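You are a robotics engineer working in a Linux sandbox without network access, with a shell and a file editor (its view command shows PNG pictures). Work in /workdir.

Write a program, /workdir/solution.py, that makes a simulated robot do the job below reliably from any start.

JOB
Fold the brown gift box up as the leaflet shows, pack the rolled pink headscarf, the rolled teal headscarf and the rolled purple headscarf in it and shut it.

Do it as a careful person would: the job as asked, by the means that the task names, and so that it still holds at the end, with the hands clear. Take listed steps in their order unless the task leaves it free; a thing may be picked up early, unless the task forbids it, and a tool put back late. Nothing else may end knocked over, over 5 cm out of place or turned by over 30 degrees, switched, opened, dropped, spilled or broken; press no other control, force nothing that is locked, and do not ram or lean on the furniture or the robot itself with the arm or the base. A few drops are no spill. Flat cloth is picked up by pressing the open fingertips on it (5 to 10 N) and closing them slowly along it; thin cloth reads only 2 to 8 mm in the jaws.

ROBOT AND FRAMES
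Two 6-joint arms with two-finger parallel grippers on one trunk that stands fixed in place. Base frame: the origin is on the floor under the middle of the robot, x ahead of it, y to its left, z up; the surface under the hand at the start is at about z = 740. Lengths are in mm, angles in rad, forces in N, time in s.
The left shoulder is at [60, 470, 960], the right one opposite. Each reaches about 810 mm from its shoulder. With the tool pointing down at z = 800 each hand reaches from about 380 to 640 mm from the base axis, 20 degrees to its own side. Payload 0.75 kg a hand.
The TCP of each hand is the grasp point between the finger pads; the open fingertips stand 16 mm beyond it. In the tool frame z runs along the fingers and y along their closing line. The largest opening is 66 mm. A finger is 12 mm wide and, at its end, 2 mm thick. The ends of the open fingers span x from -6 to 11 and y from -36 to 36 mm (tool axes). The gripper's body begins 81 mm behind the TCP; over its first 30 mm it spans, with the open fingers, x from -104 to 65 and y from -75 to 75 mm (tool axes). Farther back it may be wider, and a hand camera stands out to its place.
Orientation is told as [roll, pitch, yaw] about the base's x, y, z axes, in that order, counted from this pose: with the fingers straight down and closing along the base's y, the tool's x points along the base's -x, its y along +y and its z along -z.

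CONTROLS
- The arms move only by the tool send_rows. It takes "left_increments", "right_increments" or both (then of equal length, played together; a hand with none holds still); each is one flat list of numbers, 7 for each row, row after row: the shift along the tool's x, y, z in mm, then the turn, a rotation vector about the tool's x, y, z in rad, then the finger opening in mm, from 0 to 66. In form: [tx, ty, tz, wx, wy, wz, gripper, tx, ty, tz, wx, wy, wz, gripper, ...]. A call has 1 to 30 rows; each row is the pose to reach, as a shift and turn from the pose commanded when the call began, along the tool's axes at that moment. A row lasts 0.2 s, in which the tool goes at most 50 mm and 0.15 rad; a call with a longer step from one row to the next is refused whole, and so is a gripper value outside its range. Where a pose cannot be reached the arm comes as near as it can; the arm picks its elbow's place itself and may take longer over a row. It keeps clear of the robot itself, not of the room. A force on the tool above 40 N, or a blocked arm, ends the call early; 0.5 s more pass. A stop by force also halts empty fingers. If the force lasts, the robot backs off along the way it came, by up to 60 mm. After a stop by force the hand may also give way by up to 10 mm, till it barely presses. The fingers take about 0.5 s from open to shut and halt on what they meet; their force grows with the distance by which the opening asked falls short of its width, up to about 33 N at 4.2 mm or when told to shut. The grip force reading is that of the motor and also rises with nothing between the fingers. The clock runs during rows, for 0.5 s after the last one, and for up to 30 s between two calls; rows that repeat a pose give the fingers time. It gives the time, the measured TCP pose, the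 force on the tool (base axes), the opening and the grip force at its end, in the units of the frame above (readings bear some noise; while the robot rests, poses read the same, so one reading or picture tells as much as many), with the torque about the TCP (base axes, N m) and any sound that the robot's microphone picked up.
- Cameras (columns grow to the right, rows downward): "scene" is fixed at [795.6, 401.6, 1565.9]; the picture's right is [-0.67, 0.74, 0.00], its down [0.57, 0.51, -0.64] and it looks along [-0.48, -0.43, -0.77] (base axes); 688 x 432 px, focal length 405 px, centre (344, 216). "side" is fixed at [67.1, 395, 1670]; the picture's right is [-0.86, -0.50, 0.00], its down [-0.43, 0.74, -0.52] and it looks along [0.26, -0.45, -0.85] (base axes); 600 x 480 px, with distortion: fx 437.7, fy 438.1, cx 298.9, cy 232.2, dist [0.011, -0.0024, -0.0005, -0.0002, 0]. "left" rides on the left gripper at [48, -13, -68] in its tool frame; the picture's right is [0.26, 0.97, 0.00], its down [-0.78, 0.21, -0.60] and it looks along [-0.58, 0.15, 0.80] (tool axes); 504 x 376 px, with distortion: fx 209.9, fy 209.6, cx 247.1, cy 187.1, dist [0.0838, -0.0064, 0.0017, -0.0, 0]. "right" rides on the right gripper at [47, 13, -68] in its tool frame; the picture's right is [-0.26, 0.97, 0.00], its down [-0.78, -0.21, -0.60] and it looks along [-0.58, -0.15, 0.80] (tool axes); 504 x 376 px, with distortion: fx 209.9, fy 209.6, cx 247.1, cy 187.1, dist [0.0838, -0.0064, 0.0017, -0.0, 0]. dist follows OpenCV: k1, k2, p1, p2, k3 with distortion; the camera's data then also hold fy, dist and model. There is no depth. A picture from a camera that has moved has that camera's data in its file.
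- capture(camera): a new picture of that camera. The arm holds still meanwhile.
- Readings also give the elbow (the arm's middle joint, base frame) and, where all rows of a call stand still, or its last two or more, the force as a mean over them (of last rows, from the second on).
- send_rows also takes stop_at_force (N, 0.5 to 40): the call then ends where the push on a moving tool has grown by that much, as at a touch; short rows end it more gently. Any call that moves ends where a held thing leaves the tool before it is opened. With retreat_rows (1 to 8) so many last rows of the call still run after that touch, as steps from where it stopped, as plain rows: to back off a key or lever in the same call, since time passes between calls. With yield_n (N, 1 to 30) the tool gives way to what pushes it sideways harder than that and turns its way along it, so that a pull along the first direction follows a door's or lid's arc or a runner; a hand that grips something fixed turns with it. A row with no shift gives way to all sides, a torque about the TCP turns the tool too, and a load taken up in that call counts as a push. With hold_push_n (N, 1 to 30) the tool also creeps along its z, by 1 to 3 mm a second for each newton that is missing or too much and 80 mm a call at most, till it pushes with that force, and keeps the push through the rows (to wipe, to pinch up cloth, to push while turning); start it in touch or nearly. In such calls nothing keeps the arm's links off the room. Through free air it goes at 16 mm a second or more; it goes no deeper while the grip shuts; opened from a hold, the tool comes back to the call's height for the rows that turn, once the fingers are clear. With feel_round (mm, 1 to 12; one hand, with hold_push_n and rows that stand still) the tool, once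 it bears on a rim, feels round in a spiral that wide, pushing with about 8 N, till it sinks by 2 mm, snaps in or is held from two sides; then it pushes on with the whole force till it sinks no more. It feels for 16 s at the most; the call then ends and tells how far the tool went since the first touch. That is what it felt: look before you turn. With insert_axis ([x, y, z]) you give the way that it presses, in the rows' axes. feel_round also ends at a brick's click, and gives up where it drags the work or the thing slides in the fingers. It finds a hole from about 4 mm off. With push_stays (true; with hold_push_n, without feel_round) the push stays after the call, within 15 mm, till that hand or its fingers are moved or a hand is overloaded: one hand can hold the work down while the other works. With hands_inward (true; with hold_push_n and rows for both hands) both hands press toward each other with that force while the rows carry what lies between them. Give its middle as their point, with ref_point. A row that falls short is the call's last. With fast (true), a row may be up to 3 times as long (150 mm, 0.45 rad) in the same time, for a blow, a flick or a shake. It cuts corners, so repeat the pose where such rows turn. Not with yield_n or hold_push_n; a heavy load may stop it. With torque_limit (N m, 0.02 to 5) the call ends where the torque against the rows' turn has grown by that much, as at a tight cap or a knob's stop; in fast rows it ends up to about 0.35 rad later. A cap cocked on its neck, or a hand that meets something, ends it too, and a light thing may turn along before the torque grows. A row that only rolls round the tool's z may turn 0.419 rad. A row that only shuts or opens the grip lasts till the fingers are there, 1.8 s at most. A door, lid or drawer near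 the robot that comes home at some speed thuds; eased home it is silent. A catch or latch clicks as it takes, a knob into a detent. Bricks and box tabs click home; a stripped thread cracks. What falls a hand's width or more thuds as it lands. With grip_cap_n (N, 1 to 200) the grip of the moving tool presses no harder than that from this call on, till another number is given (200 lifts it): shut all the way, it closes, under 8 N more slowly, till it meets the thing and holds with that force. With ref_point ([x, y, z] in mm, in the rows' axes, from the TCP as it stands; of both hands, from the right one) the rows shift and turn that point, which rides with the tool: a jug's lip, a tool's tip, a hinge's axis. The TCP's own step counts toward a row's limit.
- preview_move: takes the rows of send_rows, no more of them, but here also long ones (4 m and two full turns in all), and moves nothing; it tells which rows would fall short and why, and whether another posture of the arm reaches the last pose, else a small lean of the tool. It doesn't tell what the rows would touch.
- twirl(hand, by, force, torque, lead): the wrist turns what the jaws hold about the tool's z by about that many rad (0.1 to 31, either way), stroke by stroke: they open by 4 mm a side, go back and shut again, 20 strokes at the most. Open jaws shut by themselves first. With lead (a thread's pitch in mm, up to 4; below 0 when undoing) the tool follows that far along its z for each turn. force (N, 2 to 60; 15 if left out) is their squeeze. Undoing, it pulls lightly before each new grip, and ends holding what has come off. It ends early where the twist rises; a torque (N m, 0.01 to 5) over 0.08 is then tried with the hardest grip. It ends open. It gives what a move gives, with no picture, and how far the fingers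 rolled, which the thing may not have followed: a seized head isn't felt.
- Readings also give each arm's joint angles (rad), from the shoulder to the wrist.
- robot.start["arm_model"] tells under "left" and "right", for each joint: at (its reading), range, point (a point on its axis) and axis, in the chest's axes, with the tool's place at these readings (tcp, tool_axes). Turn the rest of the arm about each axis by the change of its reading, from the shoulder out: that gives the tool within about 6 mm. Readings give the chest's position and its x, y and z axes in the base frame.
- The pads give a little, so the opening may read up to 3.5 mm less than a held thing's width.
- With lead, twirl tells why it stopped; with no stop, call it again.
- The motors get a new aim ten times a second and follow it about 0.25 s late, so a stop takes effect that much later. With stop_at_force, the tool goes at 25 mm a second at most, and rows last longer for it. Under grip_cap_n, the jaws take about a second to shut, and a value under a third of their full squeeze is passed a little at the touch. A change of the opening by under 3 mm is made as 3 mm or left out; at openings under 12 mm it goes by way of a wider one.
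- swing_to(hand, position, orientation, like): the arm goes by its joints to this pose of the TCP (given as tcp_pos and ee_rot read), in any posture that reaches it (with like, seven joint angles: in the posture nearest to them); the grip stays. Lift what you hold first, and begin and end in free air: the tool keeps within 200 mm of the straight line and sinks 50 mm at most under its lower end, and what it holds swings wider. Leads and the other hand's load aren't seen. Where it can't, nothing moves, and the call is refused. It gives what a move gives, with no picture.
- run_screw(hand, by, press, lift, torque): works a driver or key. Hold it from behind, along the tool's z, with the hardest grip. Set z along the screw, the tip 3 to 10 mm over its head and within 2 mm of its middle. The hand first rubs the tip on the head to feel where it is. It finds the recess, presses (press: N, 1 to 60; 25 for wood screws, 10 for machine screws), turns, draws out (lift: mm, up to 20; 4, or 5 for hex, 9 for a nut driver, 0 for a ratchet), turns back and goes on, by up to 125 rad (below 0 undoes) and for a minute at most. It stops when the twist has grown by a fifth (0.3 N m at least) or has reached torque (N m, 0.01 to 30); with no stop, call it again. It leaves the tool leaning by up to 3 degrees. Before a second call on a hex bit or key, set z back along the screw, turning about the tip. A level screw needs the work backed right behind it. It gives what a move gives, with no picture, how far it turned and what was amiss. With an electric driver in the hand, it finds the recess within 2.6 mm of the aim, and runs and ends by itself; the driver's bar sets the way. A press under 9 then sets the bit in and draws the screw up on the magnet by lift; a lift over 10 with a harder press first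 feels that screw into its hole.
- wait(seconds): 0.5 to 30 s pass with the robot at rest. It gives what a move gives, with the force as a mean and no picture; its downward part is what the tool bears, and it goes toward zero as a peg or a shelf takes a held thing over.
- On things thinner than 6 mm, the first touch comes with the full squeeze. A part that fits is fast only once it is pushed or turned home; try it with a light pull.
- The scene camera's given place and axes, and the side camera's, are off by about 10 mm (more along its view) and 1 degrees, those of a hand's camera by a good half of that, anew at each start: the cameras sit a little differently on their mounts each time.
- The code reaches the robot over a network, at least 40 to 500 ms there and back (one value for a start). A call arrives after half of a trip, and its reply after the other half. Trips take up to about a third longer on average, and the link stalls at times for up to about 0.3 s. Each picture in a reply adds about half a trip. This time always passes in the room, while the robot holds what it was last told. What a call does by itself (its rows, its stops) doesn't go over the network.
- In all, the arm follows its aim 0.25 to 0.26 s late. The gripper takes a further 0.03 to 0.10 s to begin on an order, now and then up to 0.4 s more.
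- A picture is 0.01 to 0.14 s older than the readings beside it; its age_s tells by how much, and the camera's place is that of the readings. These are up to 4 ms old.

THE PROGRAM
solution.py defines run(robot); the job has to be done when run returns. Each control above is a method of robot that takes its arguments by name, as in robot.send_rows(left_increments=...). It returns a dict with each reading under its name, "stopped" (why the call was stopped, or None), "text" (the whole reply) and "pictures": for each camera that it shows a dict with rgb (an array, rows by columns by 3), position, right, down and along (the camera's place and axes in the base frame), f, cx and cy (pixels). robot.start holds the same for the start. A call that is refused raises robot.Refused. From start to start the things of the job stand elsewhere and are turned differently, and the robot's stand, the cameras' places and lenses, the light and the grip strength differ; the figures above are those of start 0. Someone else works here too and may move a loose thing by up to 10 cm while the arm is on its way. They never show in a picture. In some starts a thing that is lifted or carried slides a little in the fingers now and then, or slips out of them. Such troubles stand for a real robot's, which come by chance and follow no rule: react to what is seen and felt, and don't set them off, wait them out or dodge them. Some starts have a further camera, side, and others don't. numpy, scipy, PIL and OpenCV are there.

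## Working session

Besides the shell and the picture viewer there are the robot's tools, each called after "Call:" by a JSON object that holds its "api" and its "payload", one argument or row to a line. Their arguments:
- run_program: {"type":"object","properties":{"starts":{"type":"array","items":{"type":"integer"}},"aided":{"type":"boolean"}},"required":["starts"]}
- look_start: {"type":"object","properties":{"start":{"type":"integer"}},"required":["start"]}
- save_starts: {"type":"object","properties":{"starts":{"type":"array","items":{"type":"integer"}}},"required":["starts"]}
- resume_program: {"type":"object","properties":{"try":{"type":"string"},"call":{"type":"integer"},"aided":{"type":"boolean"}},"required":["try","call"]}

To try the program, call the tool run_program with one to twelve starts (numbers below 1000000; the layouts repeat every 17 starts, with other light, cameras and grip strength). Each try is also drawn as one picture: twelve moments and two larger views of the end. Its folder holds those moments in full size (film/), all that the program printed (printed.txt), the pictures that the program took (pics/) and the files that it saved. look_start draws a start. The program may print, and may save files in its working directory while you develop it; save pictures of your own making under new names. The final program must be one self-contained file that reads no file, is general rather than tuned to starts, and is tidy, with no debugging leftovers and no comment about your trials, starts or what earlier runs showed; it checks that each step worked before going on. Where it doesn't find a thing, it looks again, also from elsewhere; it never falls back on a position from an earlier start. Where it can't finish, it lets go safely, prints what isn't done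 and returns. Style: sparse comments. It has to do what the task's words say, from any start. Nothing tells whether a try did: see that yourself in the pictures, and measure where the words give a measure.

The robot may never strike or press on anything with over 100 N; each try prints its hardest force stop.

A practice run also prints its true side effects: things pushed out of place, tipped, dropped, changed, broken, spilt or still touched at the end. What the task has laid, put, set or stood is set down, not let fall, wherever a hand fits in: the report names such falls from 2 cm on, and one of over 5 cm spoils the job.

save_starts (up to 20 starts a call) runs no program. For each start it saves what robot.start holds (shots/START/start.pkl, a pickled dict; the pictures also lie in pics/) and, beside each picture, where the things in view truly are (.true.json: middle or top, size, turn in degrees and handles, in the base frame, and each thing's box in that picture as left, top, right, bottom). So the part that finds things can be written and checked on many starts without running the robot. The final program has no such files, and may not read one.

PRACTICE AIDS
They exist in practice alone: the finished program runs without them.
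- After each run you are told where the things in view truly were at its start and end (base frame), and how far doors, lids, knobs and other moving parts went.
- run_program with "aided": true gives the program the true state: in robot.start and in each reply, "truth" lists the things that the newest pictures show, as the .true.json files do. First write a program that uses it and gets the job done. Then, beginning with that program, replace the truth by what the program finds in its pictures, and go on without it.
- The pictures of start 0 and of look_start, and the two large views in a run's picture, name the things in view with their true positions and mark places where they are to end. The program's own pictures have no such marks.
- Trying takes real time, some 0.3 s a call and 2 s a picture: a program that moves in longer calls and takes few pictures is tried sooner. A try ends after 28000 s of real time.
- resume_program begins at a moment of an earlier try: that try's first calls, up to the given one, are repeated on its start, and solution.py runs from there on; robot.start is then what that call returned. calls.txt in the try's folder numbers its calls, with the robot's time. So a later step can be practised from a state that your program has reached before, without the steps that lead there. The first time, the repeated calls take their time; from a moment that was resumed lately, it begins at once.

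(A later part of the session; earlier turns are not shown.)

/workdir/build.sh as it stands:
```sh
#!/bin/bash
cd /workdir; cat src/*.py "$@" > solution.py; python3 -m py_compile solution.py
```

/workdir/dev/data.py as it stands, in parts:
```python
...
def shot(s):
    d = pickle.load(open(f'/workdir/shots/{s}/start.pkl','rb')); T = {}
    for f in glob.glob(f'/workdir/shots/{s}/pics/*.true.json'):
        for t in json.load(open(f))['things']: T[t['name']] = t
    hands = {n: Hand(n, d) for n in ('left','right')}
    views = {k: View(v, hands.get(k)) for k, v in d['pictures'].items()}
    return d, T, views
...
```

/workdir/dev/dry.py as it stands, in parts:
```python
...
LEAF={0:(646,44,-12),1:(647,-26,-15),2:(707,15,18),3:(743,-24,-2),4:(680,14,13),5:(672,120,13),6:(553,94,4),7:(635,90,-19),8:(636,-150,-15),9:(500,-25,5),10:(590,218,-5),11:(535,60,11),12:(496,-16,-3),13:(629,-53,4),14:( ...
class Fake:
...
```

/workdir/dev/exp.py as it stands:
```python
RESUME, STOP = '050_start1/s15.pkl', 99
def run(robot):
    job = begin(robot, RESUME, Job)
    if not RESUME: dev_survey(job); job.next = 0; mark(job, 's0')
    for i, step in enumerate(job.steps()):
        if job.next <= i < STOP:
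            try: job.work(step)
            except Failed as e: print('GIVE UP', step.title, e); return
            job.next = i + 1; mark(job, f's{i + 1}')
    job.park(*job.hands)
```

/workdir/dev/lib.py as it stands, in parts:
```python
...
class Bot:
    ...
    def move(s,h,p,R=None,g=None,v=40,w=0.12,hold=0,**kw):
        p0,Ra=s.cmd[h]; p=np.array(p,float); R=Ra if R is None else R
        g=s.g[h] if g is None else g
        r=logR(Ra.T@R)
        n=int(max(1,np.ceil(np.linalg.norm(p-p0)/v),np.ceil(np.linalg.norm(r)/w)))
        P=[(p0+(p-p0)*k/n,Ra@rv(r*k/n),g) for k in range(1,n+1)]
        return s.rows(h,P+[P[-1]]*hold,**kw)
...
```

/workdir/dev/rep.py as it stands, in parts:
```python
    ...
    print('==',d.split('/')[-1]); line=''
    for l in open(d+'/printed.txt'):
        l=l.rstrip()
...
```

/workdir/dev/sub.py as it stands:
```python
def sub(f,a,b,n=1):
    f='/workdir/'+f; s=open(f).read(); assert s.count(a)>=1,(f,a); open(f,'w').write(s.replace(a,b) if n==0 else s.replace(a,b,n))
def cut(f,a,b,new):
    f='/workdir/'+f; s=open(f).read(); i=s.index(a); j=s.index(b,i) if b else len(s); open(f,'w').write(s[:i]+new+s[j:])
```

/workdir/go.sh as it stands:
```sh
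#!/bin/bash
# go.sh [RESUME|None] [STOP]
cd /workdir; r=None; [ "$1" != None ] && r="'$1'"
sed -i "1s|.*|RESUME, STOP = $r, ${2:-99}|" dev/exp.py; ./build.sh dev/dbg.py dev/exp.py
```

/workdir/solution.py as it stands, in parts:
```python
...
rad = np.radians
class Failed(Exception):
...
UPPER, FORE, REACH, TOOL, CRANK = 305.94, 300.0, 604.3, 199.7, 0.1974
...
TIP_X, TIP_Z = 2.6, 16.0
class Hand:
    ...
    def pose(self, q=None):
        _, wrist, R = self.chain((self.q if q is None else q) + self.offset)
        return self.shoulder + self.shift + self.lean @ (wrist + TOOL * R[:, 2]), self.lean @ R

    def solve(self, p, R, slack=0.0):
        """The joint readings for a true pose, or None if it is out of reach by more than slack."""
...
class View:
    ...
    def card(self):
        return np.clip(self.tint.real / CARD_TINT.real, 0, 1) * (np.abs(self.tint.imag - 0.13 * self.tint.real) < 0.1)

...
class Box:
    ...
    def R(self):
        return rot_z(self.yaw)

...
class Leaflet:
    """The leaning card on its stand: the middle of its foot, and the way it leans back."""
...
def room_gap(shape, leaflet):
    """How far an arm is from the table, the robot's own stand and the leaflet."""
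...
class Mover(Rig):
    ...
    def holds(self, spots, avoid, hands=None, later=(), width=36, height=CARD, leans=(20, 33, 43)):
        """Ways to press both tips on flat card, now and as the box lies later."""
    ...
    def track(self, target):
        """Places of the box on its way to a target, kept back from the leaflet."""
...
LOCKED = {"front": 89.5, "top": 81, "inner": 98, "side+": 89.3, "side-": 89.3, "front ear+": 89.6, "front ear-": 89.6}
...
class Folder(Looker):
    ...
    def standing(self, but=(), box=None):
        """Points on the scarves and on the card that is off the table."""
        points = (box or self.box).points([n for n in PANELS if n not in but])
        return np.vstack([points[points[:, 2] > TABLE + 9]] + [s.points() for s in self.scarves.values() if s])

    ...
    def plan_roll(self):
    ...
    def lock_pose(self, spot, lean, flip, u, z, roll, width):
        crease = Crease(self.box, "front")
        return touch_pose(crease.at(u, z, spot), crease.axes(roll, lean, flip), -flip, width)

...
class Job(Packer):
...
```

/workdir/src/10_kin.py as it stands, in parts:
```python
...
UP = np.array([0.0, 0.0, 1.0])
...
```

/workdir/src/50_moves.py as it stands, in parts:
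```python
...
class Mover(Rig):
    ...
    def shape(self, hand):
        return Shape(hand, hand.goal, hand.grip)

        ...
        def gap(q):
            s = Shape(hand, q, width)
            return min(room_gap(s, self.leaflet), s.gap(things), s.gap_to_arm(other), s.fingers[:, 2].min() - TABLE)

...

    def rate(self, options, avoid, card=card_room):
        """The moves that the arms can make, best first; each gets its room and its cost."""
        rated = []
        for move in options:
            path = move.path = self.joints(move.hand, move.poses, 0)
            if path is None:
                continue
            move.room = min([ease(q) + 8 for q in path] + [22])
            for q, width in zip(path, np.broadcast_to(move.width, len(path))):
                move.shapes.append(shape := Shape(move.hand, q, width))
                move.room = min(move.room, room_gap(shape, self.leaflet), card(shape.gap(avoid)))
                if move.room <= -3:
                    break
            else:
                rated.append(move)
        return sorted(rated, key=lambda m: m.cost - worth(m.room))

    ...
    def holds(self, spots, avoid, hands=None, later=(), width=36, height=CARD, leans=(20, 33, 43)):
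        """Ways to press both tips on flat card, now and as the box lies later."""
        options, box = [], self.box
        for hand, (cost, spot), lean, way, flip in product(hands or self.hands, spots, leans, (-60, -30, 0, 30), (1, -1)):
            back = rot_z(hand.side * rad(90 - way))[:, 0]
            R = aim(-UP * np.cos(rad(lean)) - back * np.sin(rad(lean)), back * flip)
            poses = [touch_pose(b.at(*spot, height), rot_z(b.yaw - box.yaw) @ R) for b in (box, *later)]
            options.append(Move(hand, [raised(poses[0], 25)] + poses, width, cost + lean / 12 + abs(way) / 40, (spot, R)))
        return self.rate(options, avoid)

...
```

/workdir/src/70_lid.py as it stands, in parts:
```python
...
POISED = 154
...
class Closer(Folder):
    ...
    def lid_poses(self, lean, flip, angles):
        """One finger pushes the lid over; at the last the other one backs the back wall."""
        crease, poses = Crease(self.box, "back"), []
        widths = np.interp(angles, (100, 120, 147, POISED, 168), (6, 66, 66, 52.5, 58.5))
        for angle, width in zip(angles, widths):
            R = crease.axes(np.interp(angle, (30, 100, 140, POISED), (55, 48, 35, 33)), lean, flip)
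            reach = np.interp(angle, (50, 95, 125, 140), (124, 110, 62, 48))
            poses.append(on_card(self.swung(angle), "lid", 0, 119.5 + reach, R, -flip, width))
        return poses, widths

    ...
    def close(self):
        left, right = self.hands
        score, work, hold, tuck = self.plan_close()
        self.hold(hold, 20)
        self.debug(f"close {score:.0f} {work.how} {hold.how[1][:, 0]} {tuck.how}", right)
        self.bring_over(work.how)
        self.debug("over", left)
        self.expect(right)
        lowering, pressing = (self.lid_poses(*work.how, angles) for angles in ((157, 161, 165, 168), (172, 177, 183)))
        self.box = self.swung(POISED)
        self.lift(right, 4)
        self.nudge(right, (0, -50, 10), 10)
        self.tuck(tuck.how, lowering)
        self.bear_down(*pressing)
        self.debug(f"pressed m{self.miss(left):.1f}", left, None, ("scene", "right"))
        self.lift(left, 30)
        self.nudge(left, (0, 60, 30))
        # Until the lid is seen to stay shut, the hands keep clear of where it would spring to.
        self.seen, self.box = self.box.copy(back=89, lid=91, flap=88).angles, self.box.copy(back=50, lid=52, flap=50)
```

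Call:
{"api": "resume_program", "payload": {
  "try": "050_start1",
  "call": 1103,
  "aided": true
}}

```text
start 1: the program ran to its end; ended at 2188 s after 73 calls; force stops 0; side effects: scarf roll pink is still touched; picture: runs/052_start1/film.png
truly, at the start (base frame, mm): brown gift box middle [429.0, -18.0, 741.0], turned 26.0 degrees; rolled pink headscarf middle [577.0, 264.0, 752.0], turned -117.0 degrees; brown gift box inside top [429.0, -17.0, 743.0], turned 26.0 degrees; rolled teal headscarf middle [471.0, -277.0, 752.0], turned -117.0 degrees; rolled purple headscarf middle [470.0, -380.0, 752.0], turned -72.0 degrees; brown gift box left front ear middle [364.0, -158.0, 741.0], turned to -0.0 degrees (shut 90.0, open 0.0); brown gift box back wall middle [388.0, 68.0, 741.0], turned to -0.0 degrees (shut 90.0, open 0.0); brown gift box lid middle [348.0, 149.0, 741.0], turned to -0.0 degrees (shut 90.0, open 0.0); brown gift box left back ear middle [280.0, 15.0, 741.0], turned to 0.0 degrees (shut 90.0, open 0.0); brown gift box left lid wing middle [248.0, 104.0, 741.0], turned to 0.0 degrees (shut 90.0, open 0.0); brown gift box inner wall middle [495.0, -153.0, 741.0], turned to -0.0 degrees (shut 90.0, open 0.0); brown gift box left side middle [321.0, -71.0, 741.0], turned to 0.0 degrees (shut 90.0, open 0.0); brown gift box wall top middle [483.0, -129.0, 741.0], turned to -0.0 degrees (shut 90.0, open 0.0); brown gift box lid flap middle [311.0, 227.0, 741.0], turned to 0.0 degrees (shut 90.0, open 0.0); brown gift box front wall middle [471.0, -104.0, 741.0], turned to -0.0 degrees (shut 90.0, open 0.0); brown gift box right back ear middle [496.0, 120.0, 741.0], turned to 0.0 degrees (shut 90.0, open 0.0)
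truly, at the end (base frame, mm): brown gift box middle [394.0, -68.0, 741.0], turned -1.0 degrees; rolled pink headscarf middle [-40.0, -7.0, 845.0], turned 58.0 degrees; brown gift box inside top [394.0, -66.0, 743.0], turned -1.0 degrees; rolled teal headscarf middle [447.0, -62.0, 755.0], turned 179.0 degrees; rolled purple headscarf middle [392.0, -61.0, 755.0], turned -1.0 degrees; brown gift box wall top middle [393.0, -136.0, 790.0], turned to 80.4 degrees (shut 90.0, open 0.0); brown gift box left front ear middle [325.0, -135.0, 766.0], turned to 89.6 degrees (shut 90.0, open 0.0); brown gift box front wall middle [393.0, -140.0, 766.0], turned to 89.5 degrees (shut 90.0, open 0.0); brown gift box lid flap middle [393.0, -128.0, 776.0], turned to 89.0 degrees (shut 90.0, open 0.0); brown gift box inner wall middle [393.0, -133.0, 767.0], turned to 98.6 degrees (shut 90.0, open 0.0); brown gift box left lid wing middle [302.0, -63.0, 775.0], turned to 90.4 degrees (shut 90.0, open 0.0); brown gift box left side middle [297.0, -66.0, 766.0], turned to 88.9 degrees (shut 90.0, open 0.0); brown gift box lid middle [394.0, -60.0, 793.0], turned to 90.1 degrees (shut 90.0, open 0.0); brown gift box right lid wing middle [486.0, -66.0, 775.0], turned to 90.6 degrees (shut 90.0, open 0.0); brown gift box right side middle [491.0, -69.0, 766.0], turned to 88.9 degrees (shut 90.0, open 0.0); brown gift box left back ear middle [325.0, 2.0, 766.0], turned to 89.3 degrees (shut 90.0, open 0.0)
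truly, parts that move: brown gift box left front ear turns from 90 (shut) to 0 (open) degrees: -0 at the start, -0 to 90.6 on the way, 89.6 at the end; brown gift box back wall turns from 90 (shut) to 0 (open) degrees: -0 at the start, -0 to 90.5 on the way, 87.1 at the end; brown gift box lid turns from 90 (shut) to 0 (open) degrees: -0 at the start, -0 to 90.1 on the way, 90.1 at the end; brown gift box left back ear turns from 90 (shut) to 0 (open) degrees: 0 at the start, 0 to 90.1 on the way, 89.3 at the end; brown gift box left lid wing turns from 90 (shut) to 0 (open) degrees: 0 at the start, 0 to 90.4 on the way, 90.4 at the end; brown gift box inner wall turns from 90 (shut) to 0 (open) degrees: -0 at the start, -0 to 98.7 on the way, 98.6 at the end; brown gift box left side turns from 90 (shut) to 0 (open) degrees: 0 at the start, 0 to 88.9 on the way, 88.9 at the end; brown gift box wall top turns from 90 (shut) to 0 (open) degrees: -0 at the start, -0 to 80.4 on the way, 80.4 at the end
  1111 close 10 (0, 1) [ 0.  -0.7 -0.7] (0, -1) w0.0/0 g25 F[ 2.3  2.2 18.6] [394.0, -65.0] -2.0 2 {}
  1121 over w52.2/52 g0 F[-3.3  7.1  6.2] d[-0.4  1.1] H[ 2.9  0.4 19.7] [393.0, -65.0] -2.0  {'back': 90.5, 'lid': 60.2, 'back ear+': 90.0, 'back ear-': 90.0}
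 L1130 lid 2v 0.58 [ 2.7 -2.3  0.1] {'back': 90, 'lid': 62, 'flap': 43, 'wing+': 77}  err [-0.2  0.9  0.2] {'back ear+': (83, 90), 'wing+': (77, 91), 'back ear-': (82, 90)}
  1139 bent w0.0/0 g25 F[-3.5 -5.7  0.8] d[-1.8 -3.3] H[1.7 3.6 3.7] [394.0, -67.0] -1.0  {'flap': 100.8, 'lid': 63.4}
  1145 lowered L[ 0.5  2.3 10.6] m2.2 w0.0/0 g26 F[-2.3 -6.4 -0.3] d[ 1.6 -1.4] H[ 0.5  2.3 10.6] [396.0, -71.0] -1.0  {'back': 86.3, 'lid': 82.5}
 L1154 lid 2v 0.55 [2.2 0.4 0.5] {'back': 87, 'lid': 88, 'flap': 91}  err [-0.7  0.2 -0.1] {'back ear+': (83, 89), 'wing+': (77, 91), 'back ear-': (79, 89)}
  1159 pressed m23.9 w58.3/58 g0 F[ 0.3  0.3 -2.3] [394.0, -68.0] -1.0  {}
 L1173 lid 3v 0.67 [-0.5  0.8  0.4] {'back': 87, 'lid': 88, 'flap': 88}  err [-0.3  0.2  0.2] {'back ear+': (84, 89), 'wing+': (77, 91), 'back ear-': (83, 89)}
MARK s16 1174
```

```bash
cd /workdir && awk '$1>=1155 && $1<=1162' runs/052_start1/log.txt | cut -c1-100; python3 - <<'E'
import sys; sys.path.insert(0,'dev')
from sub import *
sub('src/70_lid.py','''(100, 120, 147, POISED, 168), (6, 66, 66, 52.5, 58.5))''','''(100, 120, 147, POISED, 168, 183), (6, 66, 66, 52.5, 58.5, 64))''')
E
./go.sh 050_start1/s15.pkl; python3 - <<'E'
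import sys; sys.path.insert(0,'/workdir')
from solution import *
j=object.__new__(Job); j.box=Box(0,0,0,dict(flap=48))
for a in (140,150,154,161,168,172,177,183):
    (p,R),w=[x[0] for x in j.lid_poses(0,1,[a])]
    print(a,w,[ (p+R@(TIP_X,s*w/2,TIP_Z)-(0,0,740))[1:] for s in (1,-1)])
E
cat >> solution.py <<'E'
_tuck=Closer.tuck
def _once(self,*a):
    Closer.tuck=_tuck
    raise Failed('on purpose')
Closer.tuck=_once
E
```

```text
1155 t2146 l tip[391.3 -17.9 778.9] m6.5 o11 F[0.8 0.  0. ] w58.3 g0 q5=0.65 | r tip[ 314.1 -105.3  
1156 t2147 l tip[391.8 -18.7 778.4] m4.0 o8 F[-0.8  1.2  2.1] w58.3 g0 q5=0.65 | r tip[ 314.2 -105.2
1157 t2148 l tip[384.6 -16.9 785.5] m12.5 o29 F[ 0.3  0.3 -2.3] w58.3 g0 q5=0.69 | r tip[ 314.2 -105
1160 t2150 l tip[385.  -17.6 785.9] m1.0 o13 F[ 0.4  0.1 -0.3] w58.3 g0 q5=0.69 | r tip[ 314.2 -105.
1161 t2151 l tip[383.6 -15.7 810.4] m25.0 o29 F[ 0.5  1.  -1.4] w58.3 g0 q5=0.74 | r tip[ 314.2 -105
1162 t2154 l tip[386.   45.2 840.3] m67.5 o19 F[ 2.1 -2.  -1.4] w58.3 g0 q5=0.76 | r tip[ 313.9 -105
140 66.0 [array([90.1, 43.7]), array([36. , 81.5])]
150 60.214285714285715 [array([81. , 41.4]), array([30.9, 74.7])]
154 52.5 [array([73.2, 43.2]), array([29.2, 71.8])]
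161 55.5 [array([73.3, 36.2]), array([26.8, 66.4])]
168 58.5 [array([74.1, 29. ]), array([25. , 60.8])]
172 59.96666666666667 [array([74.7, 24.9]), array([24.4, 57.5])]
177 61.8 [array([75.7, 19.7]), array([23.8, 53.4])]
183 64.0 [array([77.3, 13.5]), array([23.7, 48.4])]
```

Call:
{"api": "resume_program", "payload": {
  "try": "050_start1",
  "call": 1103,
  "aided": true
}}

```text
start 1: the program ran to its end; ended at 2263 s after 107 calls; force stops 0; side effects: scarf roll pink is still touched; picture: runs/053_start1/film.png
truly, at the start (base frame, mm): brown gift box middle [429.0, -18.0, 741.0], turned 26.0 degrees; rolled pink headscarf middle [577.0, 264.0, 752.0], turned -117.0 degrees; brown gift box inside top [429.0, -17.0, 743.0], turned 26.0 degrees; rolled teal headscarf middle [471.0, -277.0, 752.0], turned -117.0 degrees; rolled purple headscarf middle [470.0, -380.0, 752.0], turned -72.0 degrees; brown gift box left front ear middle [364.0, -158.0, 741.0], turned to -0.0 degrees (shut 90.0, open 0.0); brown gift box back wall middle [388.0, 68.0, 741.0], turned to -0.0 degrees (shut 90.0, open 0.0); brown gift box lid middle [348.0, 149.0, 741.0], turned to -0.0 degrees (shut 90.0, open 0.0); brown gift box left back ear middle [280.0, 15.0, 741.0], turned to 0.0 degrees (shut 90.0, open 0.0); brown gift box left lid wing middle [248.0, 104.0, 741.0], turned to 0.0 degrees (shut 90.0, open 0.0); brown gift box inner wall middle [495.0, -153.0, 741.0], turned to -0.0 degrees (shut 90.0, open 0.0); brown gift box left side middle [321.0, -71.0, 741.0], turned to 0.0 degrees (shut 90.0, open 0.0); brown gift box wall top middle [483.0, -129.0, 741.0], turned to -0.0 degrees (shut 90.0, open 0.0); brown gift box lid flap middle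 [311.0, 227.0, 741.0], turned to 0.0 degrees (shut 90.0, open 0.0); brown gift box front wall middle [471.0, -104.0, 741.0], turned to -0.0 degrees (shut 90.0, open 0.0); brown gift box right back ear middle [496.0, 120.0, 741.0], turned to 0.0 degrees (shut 90.0, open 0.0)
truly, at the end (base frame, mm): brown gift box middle [395.0, -108.0, 741.0], turned 2.0 degrees; rolled pink headscarf middle [-40.0, -7.0, 845.0], turned 58.0 degrees; brown gift box inside top [395.0, -107.0, 743.0], turned 2.0 degrees; rolled teal headscarf middle [448.0, -99.0, 755.0], turned -177.0 degrees; rolled purple headscarf middle [394.0, -101.0, 755.0], turned 2.0 degrees; brown gift box wall top middle [398.0, -177.0, 790.0], turned to 80.4 degrees (shut 90.0, open 0.0); brown gift box front wall middle [398.0, -180.0, 766.0], turned to 89.5 degrees (shut 90.0, open 0.0); brown gift box inner wall middle [398.0, -173.0, 767.0], turned to 98.6 degrees (shut 90.0, open 0.0); brown gift box lid flap middle [398.0, -168.0, 763.0], turned to 84.4 degrees (shut 90.0, open 0.0); brown gift box left side middle [299.0, -112.0, 766.0], turned to 89.7 degrees (shut 90.0, open 0.0); brown gift box left lid wing middle [303.0, -107.0, 768.0], turned to 90.4 degrees (shut 90.0, open 0.0); brown gift box lid middle [395.0, -101.0, 786.0], turned to 95.3 degrees (shut 90.0, open 0.0); brown gift box left back ear middle [323.0, -43.0, 766.0], turned to 89.4 degrees (shut 90.0, open 0.0); brown gift box right lid wing middle [487.0, -99.0, 768.0], turned to 90.4 degrees (shut 90.0, open 0.0); brown gift box right side middle [492.0, -104.0, 766.0], turned to 89.7 degrees (shut 90.0, open 0.0); brown gift box back wall middle [392.0, -36.0, 766.0], turned to 87.5 degrees (shut 90.0, open 0.0)
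truly, parts that move: brown gift box left front ear turns from 90 (shut) to 0 (open) degrees: -0 at the start, -0 to 90 on the way, 89.6 at the end; brown gift box back wall turns from 90 (shut) to 0 (open) degrees: -0 at the start, -0 to 90.5 on the way, 87.5 at the end; brown gift box lid turns from 90 (shut) to 0 (open) degrees: -0 at the start, -0 to 95.3 on the way, 95.3 at the end; brown gift box left back ear turns from 90 (shut) to 0 (open) degrees: 0 at the start, 0 to 90.1 on the way, 89.4 at the end; brown gift box left lid wing turns from 90 (shut) to 0 (open) degrees: 0 at the start, 0 to 90.4 on the way, 90.4 at the end; brown gift box inner wall turns from 90 (shut) to 0 (open) degrees: -0 at the start, -0 to 98.7 on the way, 98.6 at the end; brown gift box left side turns from 90 (shut) to 0 (open) degrees: 0 at the start, 0 to 89.7 on the way, 89.7 at the end; brown gift box wall top turns from 90 (shut) to 0 (open) degrees: -0 at the start, -0 to 80.4 on the way, 80.4 at the end
  1110 close 10 (0, 1) [ 0.  -0.7 -0.7] (0, -1) w0.0/0 g26 F[ 0.2  2.1 16.8] [394.0, -65.0] -2.0 2 {}
  1120 over w52.2/52 g0 F[-2.2  4.1  3.2] d[-0.8  0.6] H[ 1.4  2.4 15.7] [394.0, -66.0] -2.0  {'back': 90.5, 'lid': 60.3, 'back ear+': 90.1, 'back ear-': 90.1}
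shutting the lid: on purpose
 L1140 lid 3v 0.60 [  5.6 -41.8   3. ] {'back': 48, 'lid': 37, 'flap': 45}  err [-0.4 -0.   0.1] 
  1146 close 10 (0, 1) [ 0.  -0.7 -0.7] (0, -1) w0.0/0 g26 F[ 0.7 -0.3 15.1] [396.0, -105.0] 1.0  {}
  1153 over w52.5/52 g1 F[-1.2  3.6  3.6] d[-0.9 -0.7] H[ 0.3 -2.7 17.3] [396.0, -105.0] 1.0  {'back': 90.5, 'lid': 61.6, 'back ear+': 90.0, 'back ear-': 90.0}
 L1162 lid 2v 0.60 [ 0.6  1.1 -0.1] {'back': 90, 'lid': 62, 'flap': 45, 'wing+': 78}  err [ 0.   0.8 -0.2] {'back ear+': (83, 90), 'wing+': (78, 91), 'back ear-': (83, 90)}
  1169 bent w0.0/0 g26 F[ 0.5 -2.9 -3.1] d[-2. -3.] H[2.8 6.5 4.3] [396.0, -108.0] 3.0  {'flap': 100.8, 'lid': 63.4}
  1176 lowered L[-1.7  4.8 13.8] m1.4 w0.0/0 g25 F[ 0.1 -5.  -0.7] d[-0.  -1.4] H[-1.7  4.8 13.8] [397.0, -111.0] 3.0  {'flap': 102.2, 'back': 86.1, 'lid': 80.4}
 L1185 lid 2v 0.54 [0.2 0.5 1. ] {'back': 87, 'lid': 89, 'flap': 91, 'back ear-': 78}  err [-0.7  0.4  0.1] {'back ear+': (81, 89), 'wing+': (78, 90), 'back ear-': (78, 89)}
  1193 pressed m4.2 w65.0/64 g2 F[0.  0.6 5.9] [395.0, -109.0] 2.0  {'lid': 95.2, 'flap': 84.5}
 L1207 lid 3v 0.61 [ 1.  -1.2  0.2] {'back': 87, 'lid': 89, 'flap': 50}  err [-0.3 -0.2  0. ] {'lid': (89, 95), 'flap': (50, 84), 'back ear+': (82, 90), 'wing+': (78, 90), 'back ear-': (82, 89)}
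MARK s16 1208
```

```bash
cd /workdir && sed -i 's/(172, 177, 183)))/(172, 176, 180)))/' src/70_lid.py && ./build.sh && time python3 dev/dry.py 12 14
```

```text
12: 10 piL[0,0]12@390,480 >392,115,0 9 >350,15,-4 4 5 >380,35,4 4 4 >386,75,-4 -1 >374,35,0 teR[0,0]9@450,-420 1 [UNREACH ['roll1751', '<lambda>26', 'lock1775'] ] rolling the front wall in: the right hand can't reach
1 [UNREACH ['roll1751', '<lambda>26', 'lock1775'] ] rolling the front wall in: the right hand can't reach
1 [UNREACH ['roll1751', '<lambda>26', 'lock1775'] ] rolling the front wall in: the right hand can't reach
1 [UNREACH ['roll1751', '<lambda>26', 'lock1775'] ] rolling the front wall in: the right hand can't reach
1 [UNREACH ['roll1751', '<lambda>26', 'lock1775'] ] rolling the front wall in: the right hand can't reach
1 [UNREACH ['roll1751', '<lambda>26', 'lock1775'] ] rolling the front wall in: the right hand can't reach
1 [UNREACH ['roll1751', '<lambda>26', 'lock1775'] ] rolling the front wall in: the right hand can't reach
FAIL rolling the front wall in rolling the front wall in failed 
 794c 102s
14: 6 >386,-25,12 9 >344,-25,8 6 6 >380,-25,8 5 4 piL[0,0]14@360,360 >362,-5,-4 teR[0,0]10@390,-420 -1 piL[0,0]13@390,400 >368,35,0 1 >374,-45,4 folding in the far wing: no room for both hands
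>374,-45,4 folding in the far wing: no room for both hands
>374,-45,4 folding in the far wing: no room for both hands
>374,-45,4 folding in the far wing: no room for both hands
>374,-45,4 folding in the far wing: no room for both hands
>374,-45,4 folding in the far wing: no room for both hands
>374,-45,4 folding in the far wing: no room for both hands
FAIL folding in the far wing folding in the far wing failed 
 474c 78s
real	1m43.095s
user	2m59.315s
sys	0m0.286s
```

```bash
cd /workdir && sed -n 1775p solution.py && cat > /tmp/t.py <<'E'
import sys; sys.path.insert(0,'/workdir/dev')
from dry import *
d,T,_=shot(12); job=Job(Fake(d)); l=LEAF[12]; job.leaflet=Leaflet(l[0],l[1],rad(l[2]))
A={'side+':82,'side-':82,'front ear+':82,'front ear-':82,'back ear+':82,'back ear-':82,'top':58}
job.box=Box(374,35,0,A)
s,w,h=job.plan_roll(); print(s,w.how,w.room,h.room)
import solution as S
for how in ((-26,5,-14,35),(-22,5,-14,31),(-8,5,-8,10),(-8,5,-14,10),(-8,5,-17,10)):
    p,R=job.lock_pose(*w.how,*how); hd=job.right
    print(how,np.linalg.norm(p-TOOL*R[:,2]-hd.shoulder),hd.solve(p,R,3000))
print(job.lock_pose(*w.how,-8,5,-14,10))
# layout 14
l=LEAF[14]; job.leaflet=Leaflet(l[0],l[1],rad(l[2])); job.box=Box(368,35,0,A|LOCKED)
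tr=job.track(Box(374,-45,rad(4),job.box.angles)); later=tr[len(tr)//3::len(tr)//3+1]+tr[-1:]
print([(round(b.x),round(b.y)) for b in tr])
for hand,ys in ((job.right,[25,-10,-40]),(job.left,[165,200,232,272])):
    m=job.holds([(0,(x,y)) for x in (-35,0,35) for y in ys],job.standing(),[hand],later,leans=(8,22,38)); print(hand.name,len(m),[(x.how[0],round(x.room)) for x in m[:5]])
E
python3 /tmp/t.py
```

```text
        self.follow(hand, [hand.pose()] * 3, 40, push=np.zeros(3))
0.6935791920183285 (0, 0, -1) 12.131578337454123 7.257369773973892
(-26, 5, -14, 35) 587.159997024808 [ 1.   1.1  0.7 -0.1  1.5  1. ]
(-22, 5, -14, 31) 585.4280506166149 [ 1.   1.1  0.7 -0.1  1.5  1. ]
(-8, 5, -8, 10) 563.6654540245084 [ 1.   1.   0.9 -0.1  1.3  1. ]
(-8, 5, -14, 10) 582.2391952795392 [ 1.   1.1  0.8 -0.1  1.5  1. ]
(-8, 5, -17, 10) 591.4898413544454 [ 1.   1.2  0.6 -0.2  1.6  1. ]
(array([376.6, -29.7, 761.8]), array([[-1. ,  0. , -0. ],
       [ 0. ,  1. , -0.2],
       [ 0. , -0.2, -1. ]]))
[(368, 35), (368, 30), (369, 25), (369, 20), (370, 15), (370, 10), (370, 5), (371, 0), (371, -5), (371, -10), (372, -15), (372, -20), (372, -25), (373, -30), (373, -35), (374, -40), (374, -45)]
right 0 []
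left 194 [((-35, 200), 22), ((-35, 200), 22), ((-35, 232), 22), ((-35, 232), 22), ((-35, 272), 22)]
```

```bash
cd /workdir && python3 - <<'E'
import sys; sys.path.insert(0,'dev')
from sub import *
sub('src/50_moves.py','''    def rate(self, options, avoid, card=card_room):
        """The moves that the arms can make, best first; each gets its room and its cost."""''','''    def rate(self, options, avoid, card=card_room, until=99):
        """The moves that the arms can make, best first. The points to avoid count for so many of their poses."""''')
sub('src/50_moves.py','''                move.room = min(move.room, room_gap(shape, self.leaflet), card(shape.gap(avoid)))
''','''                move.room = min(move.room, room_gap(shape, self.leaflet), card(shape.gap(avoid) if len(move.shapes) <= until else 48))
''')
sub('src/50_moves.py','''(spot, R)))
        return self.rate(options, avoid)''','''(spot, R)))
        return self.rate(options, avoid, until=2)''')
sub('src/60_fold.py','''[hand.pose()] * 3, 40, push=np.zeros(3))''','''[hand.pose()] * 3, 40, push=np.zeros(3), slack=60)''')
E
./build.sh; cp solution.py /tmp/solution.py; (mkdir -p /tmp/dry && cp solution.py /tmp/dry/ && time python3 dev/dry.py 12 14); head -5 dev/data.py
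```

```text
12: 10 piL[0,0]12@390,480 >392,115,0 9 >350,15,-4 4 5 >380,35,4 4 4 >386,75,-4 -1 >374,35,0 teR[0,0]9@450,-420 1 >380,15,4 9 >380,-65,0 9 13 12 piL[-12,0]11@329,-61 teR[0,0]14@431,-61 puR[0,0]7@380,-61  728c 99s
14: 6 >386,-25,12 9 >344,-25,8 6 6 >380,-25,8 5 4 piL[0,0]14@360,360 >362,-5,-4 teR[0,0]10@390,-420 -1 piL[0,0]13@390,400 >368,35,0 1 >374,-45,4 12 >332,-65,-12 8 13 10 piL[0,0]14@283,-50 teR[0,0]14@383,-72 puR[0,0]6@333,-61  742c 94s
import os; os.environ['OMP_NUM_THREADS']='1'; os.environ['OPENBLAS_NUM_THREADS']='1'
import sys, pickle, json, glob, time, numpy as np
sys.path.insert(0,'/workdir'); from solution import *
np.set_printoptions(precision=1, suppress=True, linewidth=170)
def shot(s):
real	1m39.823s
user	3m12.186s
sys	0m0.192s
```

```bash
cd /workdir && python3 - <<'E'
import sys; sys.path.insert(0,'dev')
from sub import *
sub('dev/exp.py','''def run(robot):
''','''import builtins
def print(*a, **k):
    with open('dbg.txt', 'a') as f: builtins.print(*a, **k, file=f)
def run(robot):
''')
sub('dev/rep.py',"open(d+'/printed.txt')","open(d+'/dbg.txt')")
sub('dev/exp.py',"print('GIVE UP', step.title, e); return","print('GIVE UP', step.title, e); builtins.print('GIVE UP', step.title, e); return")
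E
./go.sh None
```

```text
(no output)
```

Call:
{"api": "run_program", "payload": {
  "starts": [2,5,6,9],
  "aided": true
}}

```text
start 2: the program ran to its end; ended at 946 s after 516 calls; force stops 7, the hardest at 44 N; side effects: none; picture: runs/054_start2/film.png
truly, at the start (base frame, mm): brown gift box middle [367.0, -38.0, 741.0], turned 21.0 degrees; rolled pink headscarf middle [448.0, 391.0, 752.0], turned 31.0 degrees; brown gift box inside top [367.0, -37.0, 743.0], turned 21.0 degrees; rolled teal headscarf middle [455.0, -275.0, 752.0], turned -55.0 degrees; rolled purple headscarf middle [302.0, -424.0, 752.0], turned 71.0 degrees; brown gift box back wall middle [333.0, 51.0, 741.0], turned to -0.0 degrees (shut 90.0, open 0.0); brown gift box lid middle [300.0, 135.0, 741.0], turned to -0.0 degrees (shut 90.0, open 0.0); brown gift box right back ear middle [445.0, 94.0, 741.0], turned to 0.0 degrees (shut 90.0, open 0.0); brown gift box right lid wing middle [402.0, 178.0, 741.0], turned to 0.0 degrees (shut 90.0, open 0.0); brown gift box left back ear middle [221.0, 7.0, 741.0], turned to 0.0 degrees (shut 90.0, open 0.0); brown gift box right side middle [480.0, 5.0, 741.0], turned to 0.0 degrees (shut 90.0, open 0.0); brown gift box left lid wing middle [196.0, 98.0, 741.0], turned to 0.0 degrees (shut 90.0, open 0.0); brown gift box lid flap middle [269.0, 216.0, 741.0], turned to 0.0 degrees (shut 90.0, open 0.0); brown gift box left front ear middle [290.0, -173.0, 741.0], turned to -0.0 degrees (shut 90.0, open 0.0); brown gift box left side middle [255.0, -82.0, 741.0], turned to 0.0 degrees (shut 90.0, open 0.0); brown gift box inner wall middle [422.0, -178.0, 741.0], turned to -0.0 degrees (shut 90.0,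 open 0.0)
truly, at the end (base frame, mm): brown gift box middle [365.0, -38.0, 742.0], turned 18.0 degrees; rolled pink headscarf middle [448.0, 391.0, 752.0], turned 31.0 degrees; brown gift box inside top [365.0, -36.0, 743.0], turned 18.0 degrees; rolled teal headscarf middle [435.0, -353.0, 752.0], turned -55.0 degrees; rolled purple headscarf middle [302.0, -424.0, 752.0], turned 71.0 degrees; brown gift box left side middle [269.0, -68.0, 765.0], turned to 79.8 degrees (shut 90.0, open 0.0); brown gift box left front ear middle [291.0, -162.0, 764.0], turned to -15.8 degrees (shut 90.0, open 0.0); brown gift box inner wall middle [410.0, -181.0, 742.0], turned to 0.0 degrees (shut 90.0, open 0.0); brown gift box wall top middle [402.0, -155.0, 742.0], turned to -0.0 degrees (shut 90.0, open 0.0); brown gift box front wall middle [394.0, -129.0, 742.0], turned to -0.0 degrees (shut 90.0, open 0.0); brown gift box left back ear middle [234.0, 20.0, 764.0], turned to -15.8 degrees (shut 90.0, open 0.0); brown gift box right front ear middle [456.0, -85.0, 770.0], turned to 80.7 degrees (shut 90.0, open 0.0); brown gift box right side middle [461.0, -7.0, 765.0], turned to 79.9 degrees (shut 90.0, open 0.0); brown gift box left lid wing middle [203.0, 110.0, 742.0], turned to 0.0 degrees (shut 90.0, open 0.0); brown gift box back wall middle [336.0, 54.0, 741.0], turned to 0.0 degrees (shut 90.0, open 0.0); brown gift box right back ear middle [414.0, 55.0, 770.0], turned to 79.3 degrees (shut 90.0, open 0.0)
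truly, parts that move: brown gift box back wall turns from 90 (shut) to 0 (open) degrees: -0 at the start, -0 to -0 on the way, 0 at the end; brown gift box lid turns from 90 (shut) to 0 (open) degrees: -0 at the start, -0 to -0 on the way, 0 at the end; brown gift box right back ear turns from 90 (shut) to 0 (open) degrees: 0 at the start, -12.7 to 153.3 on the way, 79.3 at the end; brown gift box right lid wing turns from 90 (shut) to 0 (open) degrees: 0 at the start, 0 to 0 on the way, 0 at the end; brown gift box left back ear turns from 90 (shut) to 0 (open) degrees: 0 at the start, -35.8 to 0 on the way, -15.8 at the end; brown gift box right side turns from 90 (shut) to 0 (open) degrees: 0 at the start, 0 to 141 on the way, 79.9 at the end; brown gift box left lid wing turns from 90 (shut) to 0 (open) degrees: 0 at the start, 0 to 0 on the way, 0 at the end; brown gift box lid flap turns from 90 (shut) to 0 (open) degrees: 0 at the start, 0 to 0 on the way, 0 at the end
GIVE UP folding in the near front ear folding in the near front ear failed

start 5: the program ran to its end; ended at 1286 s after 632 calls; force stops 0; side effects: none; picture: runs/054_start5/film.png
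truly, at the start (base frame, mm): brown gift box middle [417.0, 102.0, 741.0], turned -23.0 degrees; rolled pink headscarf middle [274.0, 485.0, 752.0], turned -68.0 degrees; brown gift box inside top [418.0, 104.0, 743.0], turned -23.0 degrees; rolled teal headscarf middle [419.0, -175.0, 752.0], turned -46.0 degrees; rolled purple headscarf middle [298.0, -226.0, 752.0], turned -46.0 degrees; brown gift box left lid wing middle [389.0, 320.0, 741.0], turned to 0.0 degrees (shut 90.0, open 0.0); brown gift box lid middle [490.0, 274.0, 741.0], turned to 0.0 degrees (shut 90.0, open 0.0); brown gift box left back ear middle [343.0, 237.0, 741.0], turned to 0.0 degrees (shut 90.0, open 0.0); brown gift box back wall middle [455.0, 191.0, 741.0], turned to -0.0 degrees (shut 90.0, open 0.0); brown gift box inner wall middle [359.0, -36.0, 741.0], turned to 0.0 degrees (shut 90.0, open 0.0); brown gift box lid flap middle [523.0, 353.0, 741.0], turned to 0.0 degrees (shut 90.0, open 0.0); brown gift box wall top middle [369.0, -11.0, 741.0], turned to -0.0 degrees (shut 90.0, open 0.0); brown gift box front wall middle [380.0, 14.0, 741.0], turned to -0.0 degrees (shut 90.0, open 0.0); brown gift box left side middle [306.0, 149.0, 741.0], turned to 0.0 degrees (shut 90.0, open 0.0); brown gift box right lid wing middle [592.0, 234.0, 741.0], turned to 0.0 degrees (shut 90.0, open 0.0); brown gift box left front ear middle [268.0, 59.0, 741.0], turned to -0.0 degrees (shut 90.0, open 0.0)
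truly, at the end (base frame, mm): brown gift box middle [386.0, -14.0, 742.0], turned -9.0 degrees; rolled pink headscarf middle [274.0, 485.0, 752.0], turned -68.0 degrees; brown gift box inside top [386.0, -12.0, 743.0], turned -9.0 degrees; rolled teal headscarf middle [375.0, -409.0, 752.0], turned -92.0 degrees; rolled purple headscarf middle [372.0, -508.0, 752.0], turned -92.0 degrees; brown gift box left front ear middle [305.0, -75.0, 769.0], turned to 81.3 degrees (shut 90.0, open 0.0); brown gift box left side middle [288.0, 1.0, 765.0], turned to 83.1 degrees (shut 90.0, open 0.0); brown gift box left back ear middle [325.0, 68.0, 769.0], turned to 82.4 degrees (shut 90.0, open 0.0); brown gift box front wall middle [372.0, -109.0, 742.0], turned to 0.0 degrees (shut 90.0, open 0.0); brown gift box wall top middle [368.0, -136.0, 742.0], turned to -0.1 degrees (shut 90.0, open 0.0); brown gift box right front ear middle [447.0, -95.0, 771.0], turned to 85.4 degrees (shut 90.0, open 0.0); brown gift box inner wall middle [364.0, -163.0, 742.0], turned to 0.1 degrees (shut 90.0, open 0.0); brown gift box back wall middle [400.0, 81.0, 742.0], turned to -0.0 degrees (shut 90.0, open 0.0); brown gift box right back ear middle [470.0, 43.0, 770.0], turned to 88.3 degrees (shut 90.0, open 0.0); brown gift box right side middle [486.0, -29.0, 765.0], turned to 78.9 degrees (shut 90.0, open 0.0); brown gift box left lid wing middle [305.0, 189.0, 742.0], turned to 0.0 degrees (shut 90.0, open 0.0)
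truly, parts that move: brown gift box left lid wing turns from 90 (shut) to 0 (open) degrees: 0 at the start, 0 to 0 on the way, 0 at the end; brown gift box lid turns from 90 (shut) to 0 (open) degrees: 0 at the start, 0 to 0 on the way, 0 at the end; brown gift box left back ear turns from 90 (shut) to 0 (open) degrees: 0 at the start, -37.9 to 156 on the way, 82.4 at the end; brown gift box back wall turns from 90 (shut) to 0 (open) degrees: -0 at the start, -0 to -0 on the way, -0 at the end; brown gift box inner wall turns from 90 (shut) to 0 (open) degrees: 0 at the start, 0 to 0.1 on the way, 0.1 at the end; brown gift box lid flap turns from 90 (shut) to 0 (open) degrees: 0 at the start, 0 to 0 on the way, 0 at the end; brown gift box wall top turns from 90 (shut) to 0 (open) degrees: -0 at the start, -0.1 to -0 on the way, -0.1 at the end; brown gift box front wall turns from 90 (shut) to 0 (open) degrees: -0 at the start, -0 to -0 on the way, 0 at the end
GIVE UP creasing the wall top creasing the wall top failed

start 6: the program ran to its end; ended at 2565 s after 1344 calls; force stops 1, the hardest at 46 N; side effects: none; picture: runs/054_start6/film.png
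truly, at the start (base frame, mm): brown gift box middle [347.0, -21.0, 741.0], turned 36.0 degrees; rolled pink headscarf middle [308.0, 334.0, 752.0], turned -133.0 degrees; brown gift box inside top [346.0, -20.0, 743.0], turned 36.0 degrees; rolled teal headscarf middle [433.0, -248.0, 752.0], turned -76.0 degrees; rolled purple headscarf middle [351.0, -356.0, 752.0], turned -145.0 degrees; brown gift box left front ear middle [306.0, -171.0, 741.0], turned to -0.0 degrees (shut 90.0, open 0.0); brown gift box inner wall middle [435.0, -143.0, 741.0], turned to -0.0 degrees (shut 90.0, open 0.0); brown gift box wall top middle [419.0, -121.0, 741.0], turned to -0.0 degrees (shut 90.0, open 0.0); brown gift box front wall middle [403.0, -99.0, 741.0], turned to -0.0 degrees (shut 90.0, open 0.0); brown gift box back wall middle [292.0, 57.0, 741.0], turned to -0.0 degrees (shut 90.0, open 0.0); brown gift box left side middle [249.0, -92.0, 741.0], turned to 0.0 degrees (shut 90.0, open 0.0); brown gift box lid middle [239.0, 130.0, 741.0], turned to -0.0 degrees (shut 90.0, open 0.0); brown gift box left back ear middle [194.0, -14.0, 741.0], turned to 0.0 degrees (shut 90.0, open 0.0); brown gift box right back ear middle [390.0, 126.0, 741.0], turned to 0.0 degrees (shut 90.0, open 0.0); brown gift box left lid wing middle [148.0, 68.0, 741.0], turned to 0.0 degrees (shut 90.0, open 0.0); brown gift box right front ear middle [502.0, -30.0, 741.0], turned to -0.0 degrees (shut 90.0, open 0.0)
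truly, at the end (base frame, mm): brown gift box middle [379.0, -67.0, 741.0], turned -5.0 degrees; rolled pink headscarf middle [324.0, -63.0, 755.0], turned -5.0 degrees; brown gift box inside top [379.0, -65.0, 743.0], turned -5.0 degrees; rolled teal headscarf middle [434.0, -64.0, 755.0], turned 175.0 degrees; rolled purple headscarf middle [380.0, -63.0, 755.0], turned -6.0 degrees; brown gift box wall top middle [373.0, -135.0, 790.0], turned to 84.7 degrees (shut 90.0, open 0.0); brown gift box left front ear middle [306.0, -129.0, 766.0], turned to 89.6 degrees (shut 90.0, open 0.0); brown gift box front wall middle [373.0, -138.0, 766.0], turned to 89.4 degrees (shut 90.0, open 0.0); brown gift box inner wall middle [374.0, -131.0, 767.0], turned to 94.4 degrees (shut 90.0, open 0.0); brown gift box lid flap middle [374.0, -127.0, 768.0], turned to 86.4 degrees (shut 90.0, open 0.0); brown gift box right front ear middle [441.0, -140.0, 766.0], turned to 89.6 degrees (shut 90.0, open 0.0); brown gift box lid middle [380.0, -60.0, 789.0], turned to 93.2 degrees (shut 90.0, open 0.0); brown gift box left side middle [283.0, -59.0, 766.0], turned to 89.3 degrees (shut 90.0, open 0.0); brown gift box left lid wing middle [288.0, -55.0, 771.0], turned to 90.8 degrees (shut 90.0, open 0.0); brown gift box right lid wing middle [471.0, -70.0, 771.0], turned to 90.2 degrees (shut 90.0, open 0.0); brown gift box right side middle [475.0, -75.0, 766.0], turned to 89.3 degrees (shut 90.0, open 0.0)
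truly, parts that move: brown gift box left front ear turns from 90 (shut) to 0 (open) degrees: -0 at the start, -33.7 to 156.2 on the way, 89.6 at the end; brown gift box inner wall turns from 90 (shut) to 0 (open) degrees: -0 at the start, -1.4 to 111.5 on the way, 94.4 at the end; brown gift box wall top turns from 90 (shut) to 0 (open) degrees: -0 at the start, -0.1 to 99 on the way, 84.7 at the end; brown gift box front wall turns from 90 (shut) to 0 (open) degrees: -0 at the start, -0 to 92.6 on the way, 89.4 at the end; brown gift box back wall turns from 90 (shut) to 0 (open) degrees: -0 at the start, -0.1 to 90.6 on the way, 87.4 at the end; brown gift box left side turns from 90 (shut) to 0 (open) degrees: 0 at the start, 0 to 148.9 on the way, 89.3 at the end; brown gift box lid turns from 90 (shut) to 0 (open) degrees: -0 at the start, -1.1 to 93.3 on the way, 93.2 at the end; brown gift box left back ear turns from 90 (shut) to 0 (open) degrees: 0 at the start, -33.7 to 152.2 on the way, 89.4 at the end

start 9: the program ran to its end; ended at 1635 s after 871 calls; force stops 1, the hardest at 40 N; side effects: none; picture: runs/054_start9/film.png
truly, at the start (base frame, mm): brown gift box middle [306.0, -66.0, 741.0], turned -7.0 degrees; rolled pink headscarf middle [235.0, 313.0, 752.0], turned -174.0 degrees; brown gift box inside top [307.0, -64.0, 743.0], turned -7.0 degrees; rolled teal headscarf middle [362.0, -500.0, 752.0], turned 115.0 degrees; rolled purple headscarf middle [225.0, -301.0, 752.0], turned -6.0 degrees; brown gift box back wall middle [318.0, 30.0, 741.0], turned to -0.0 degrees (shut 90.0, open 0.0); brown gift box left side middle [187.0, -50.0, 741.0], turned to 0.0 degrees (shut 90.0, open 0.0); brown gift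 box left back ear middle [199.0, 44.0, 741.0], turned to 0.0 degrees (shut 90.0, open 0.0); brown gift box front wall middle [295.0, -161.0, 741.0], turned to -0.0 degrees (shut 90.0, open 0.0); brown gift box lid middle [330.0, 119.0, 741.0], turned to -0.0 degrees (shut 90.0, open 0.0); brown gift box right side middle [426.0, -81.0, 741.0], turned to 0.0 degrees (shut 90.0, open 0.0); brown gift box right back ear middle [438.0, 14.0, 741.0], turned to 0.0 degrees (shut 90.0, open 0.0); brown gift box left lid wing middle [221.0, 136.0, 741.0], turned to 0.0 degrees (shut 90.0, open 0.0); brown gift box wall top middle [291.0, -188.0, 741.0], turned to -0.0 degrees (shut 90.0, open 0.0); brown gift box left front ear middle [175.0, -147.0, 741.0], turned to -0.0 degrees (shut 90.0, open 0.0); brown gift box inner wall middle [288.0, -214.0, 741.0], turned to -0.0 degrees (shut 90.0, open 0.0)
truly, at the end (base frame, mm): brown gift box middle [371.0, 26.0, 742.0], turned 0.0 degrees; rolled pink headscarf middle [324.0, 398.0, 752.0], turned -90.0 degrees; brown gift box inside top [371.0, 27.0, 743.0], turned 0.0 degrees; rolled teal headscarf middle [362.0, -500.0, 752.0], turned 115.0 degrees; rolled purple headscarf middle [225.0, -301.0, 752.0], turned -6.0 degrees; brown gift box left front ear middle [293.0, -47.0, 775.0], turned to 81.3 degrees (shut 90.0, open 0.0); brown gift box inner wall middle [372.0, -67.0, 811.0], turned to -0.8 degrees (shut 90.0, open 0.0); brown gift box left side middle [265.0, 25.0, 764.0], turned to 68.2 degrees (shut 90.0, open 0.0); brown gift box left back ear middle [290.0, 98.0, 774.0], turned to 79.2 degrees (shut 90.0, open 0.0); brown gift box wall top middle [372.0, -72.0, 785.0], turned to 45.3 degrees (shut 90.0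, open 0.0); brown gift box front wall middle [372.0, -59.0, 762.0], turned to 56.0 degrees (shut 90.0, open 0.0); brown gift box right front ear middle [449.0, -46.0, 774.0], turned to 81.0 degrees (shut 90.0, open 0.0); brown gift box back wall middle [370.0, 122.0, 742.0], turned to -0.0 degrees (shut 90.0, open 0.0); brown gift box right back ear middle [450.0, 99.0, 773.0], turned to 80.2 degrees (shut 90.0, open 0.0); brown gift box right side middle [476.0, 27.0, 764.0], turned to 70.2 degrees (shut 90.0, open 0.0); brown gift box left lid wing middle [259.0, 214.0, 742.0], turned to 0.0 degrees (shut 90.0, open 0.0)
truly, parts that move: brown gift box back wall turns from 90 (shut) to 0 (open) degrees: -0 at the start, -0 to 0.1 on the way, -0 at the end; brown gift box left side turns from 90 (shut) to 0 (open) degrees: 0 at the start, 0 to 145.6 on the way, 68.2 at the end; brown gift box left back ear turns from 90 (shut) to 0 (open) degrees: 0 at the start, -25.5 to 151.7 on the way, 79.2 at the end; brown gift box front wall turns from 90 (shut) to 0 (open) degrees: -0 at the start, -0 to 100.3 on the way, 56 at the end; brown gift box lid turns from 90 (shut) to 0 (open) degrees: -0 at the start, -0.1 to -0 on the way, 0 at the end; brown gift box right side turns from 90 (shut) to 0 (open) degrees: 0 at the start, 0 to 147 on the way, 70.2 at the end; brown gift box right back ear turns from 90 (shut) to 0 (open) degrees: 0 at the start, -27.9 to 155.3 on the way, 80.2 at the end; brown gift box left lid wing turns from 90 (shut) to 0 (open) degrees: 0 at the start, 0 to 0 on the way, 0 at the end
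GIVE UP rolling the front wall in rolling the front wall in failed
```

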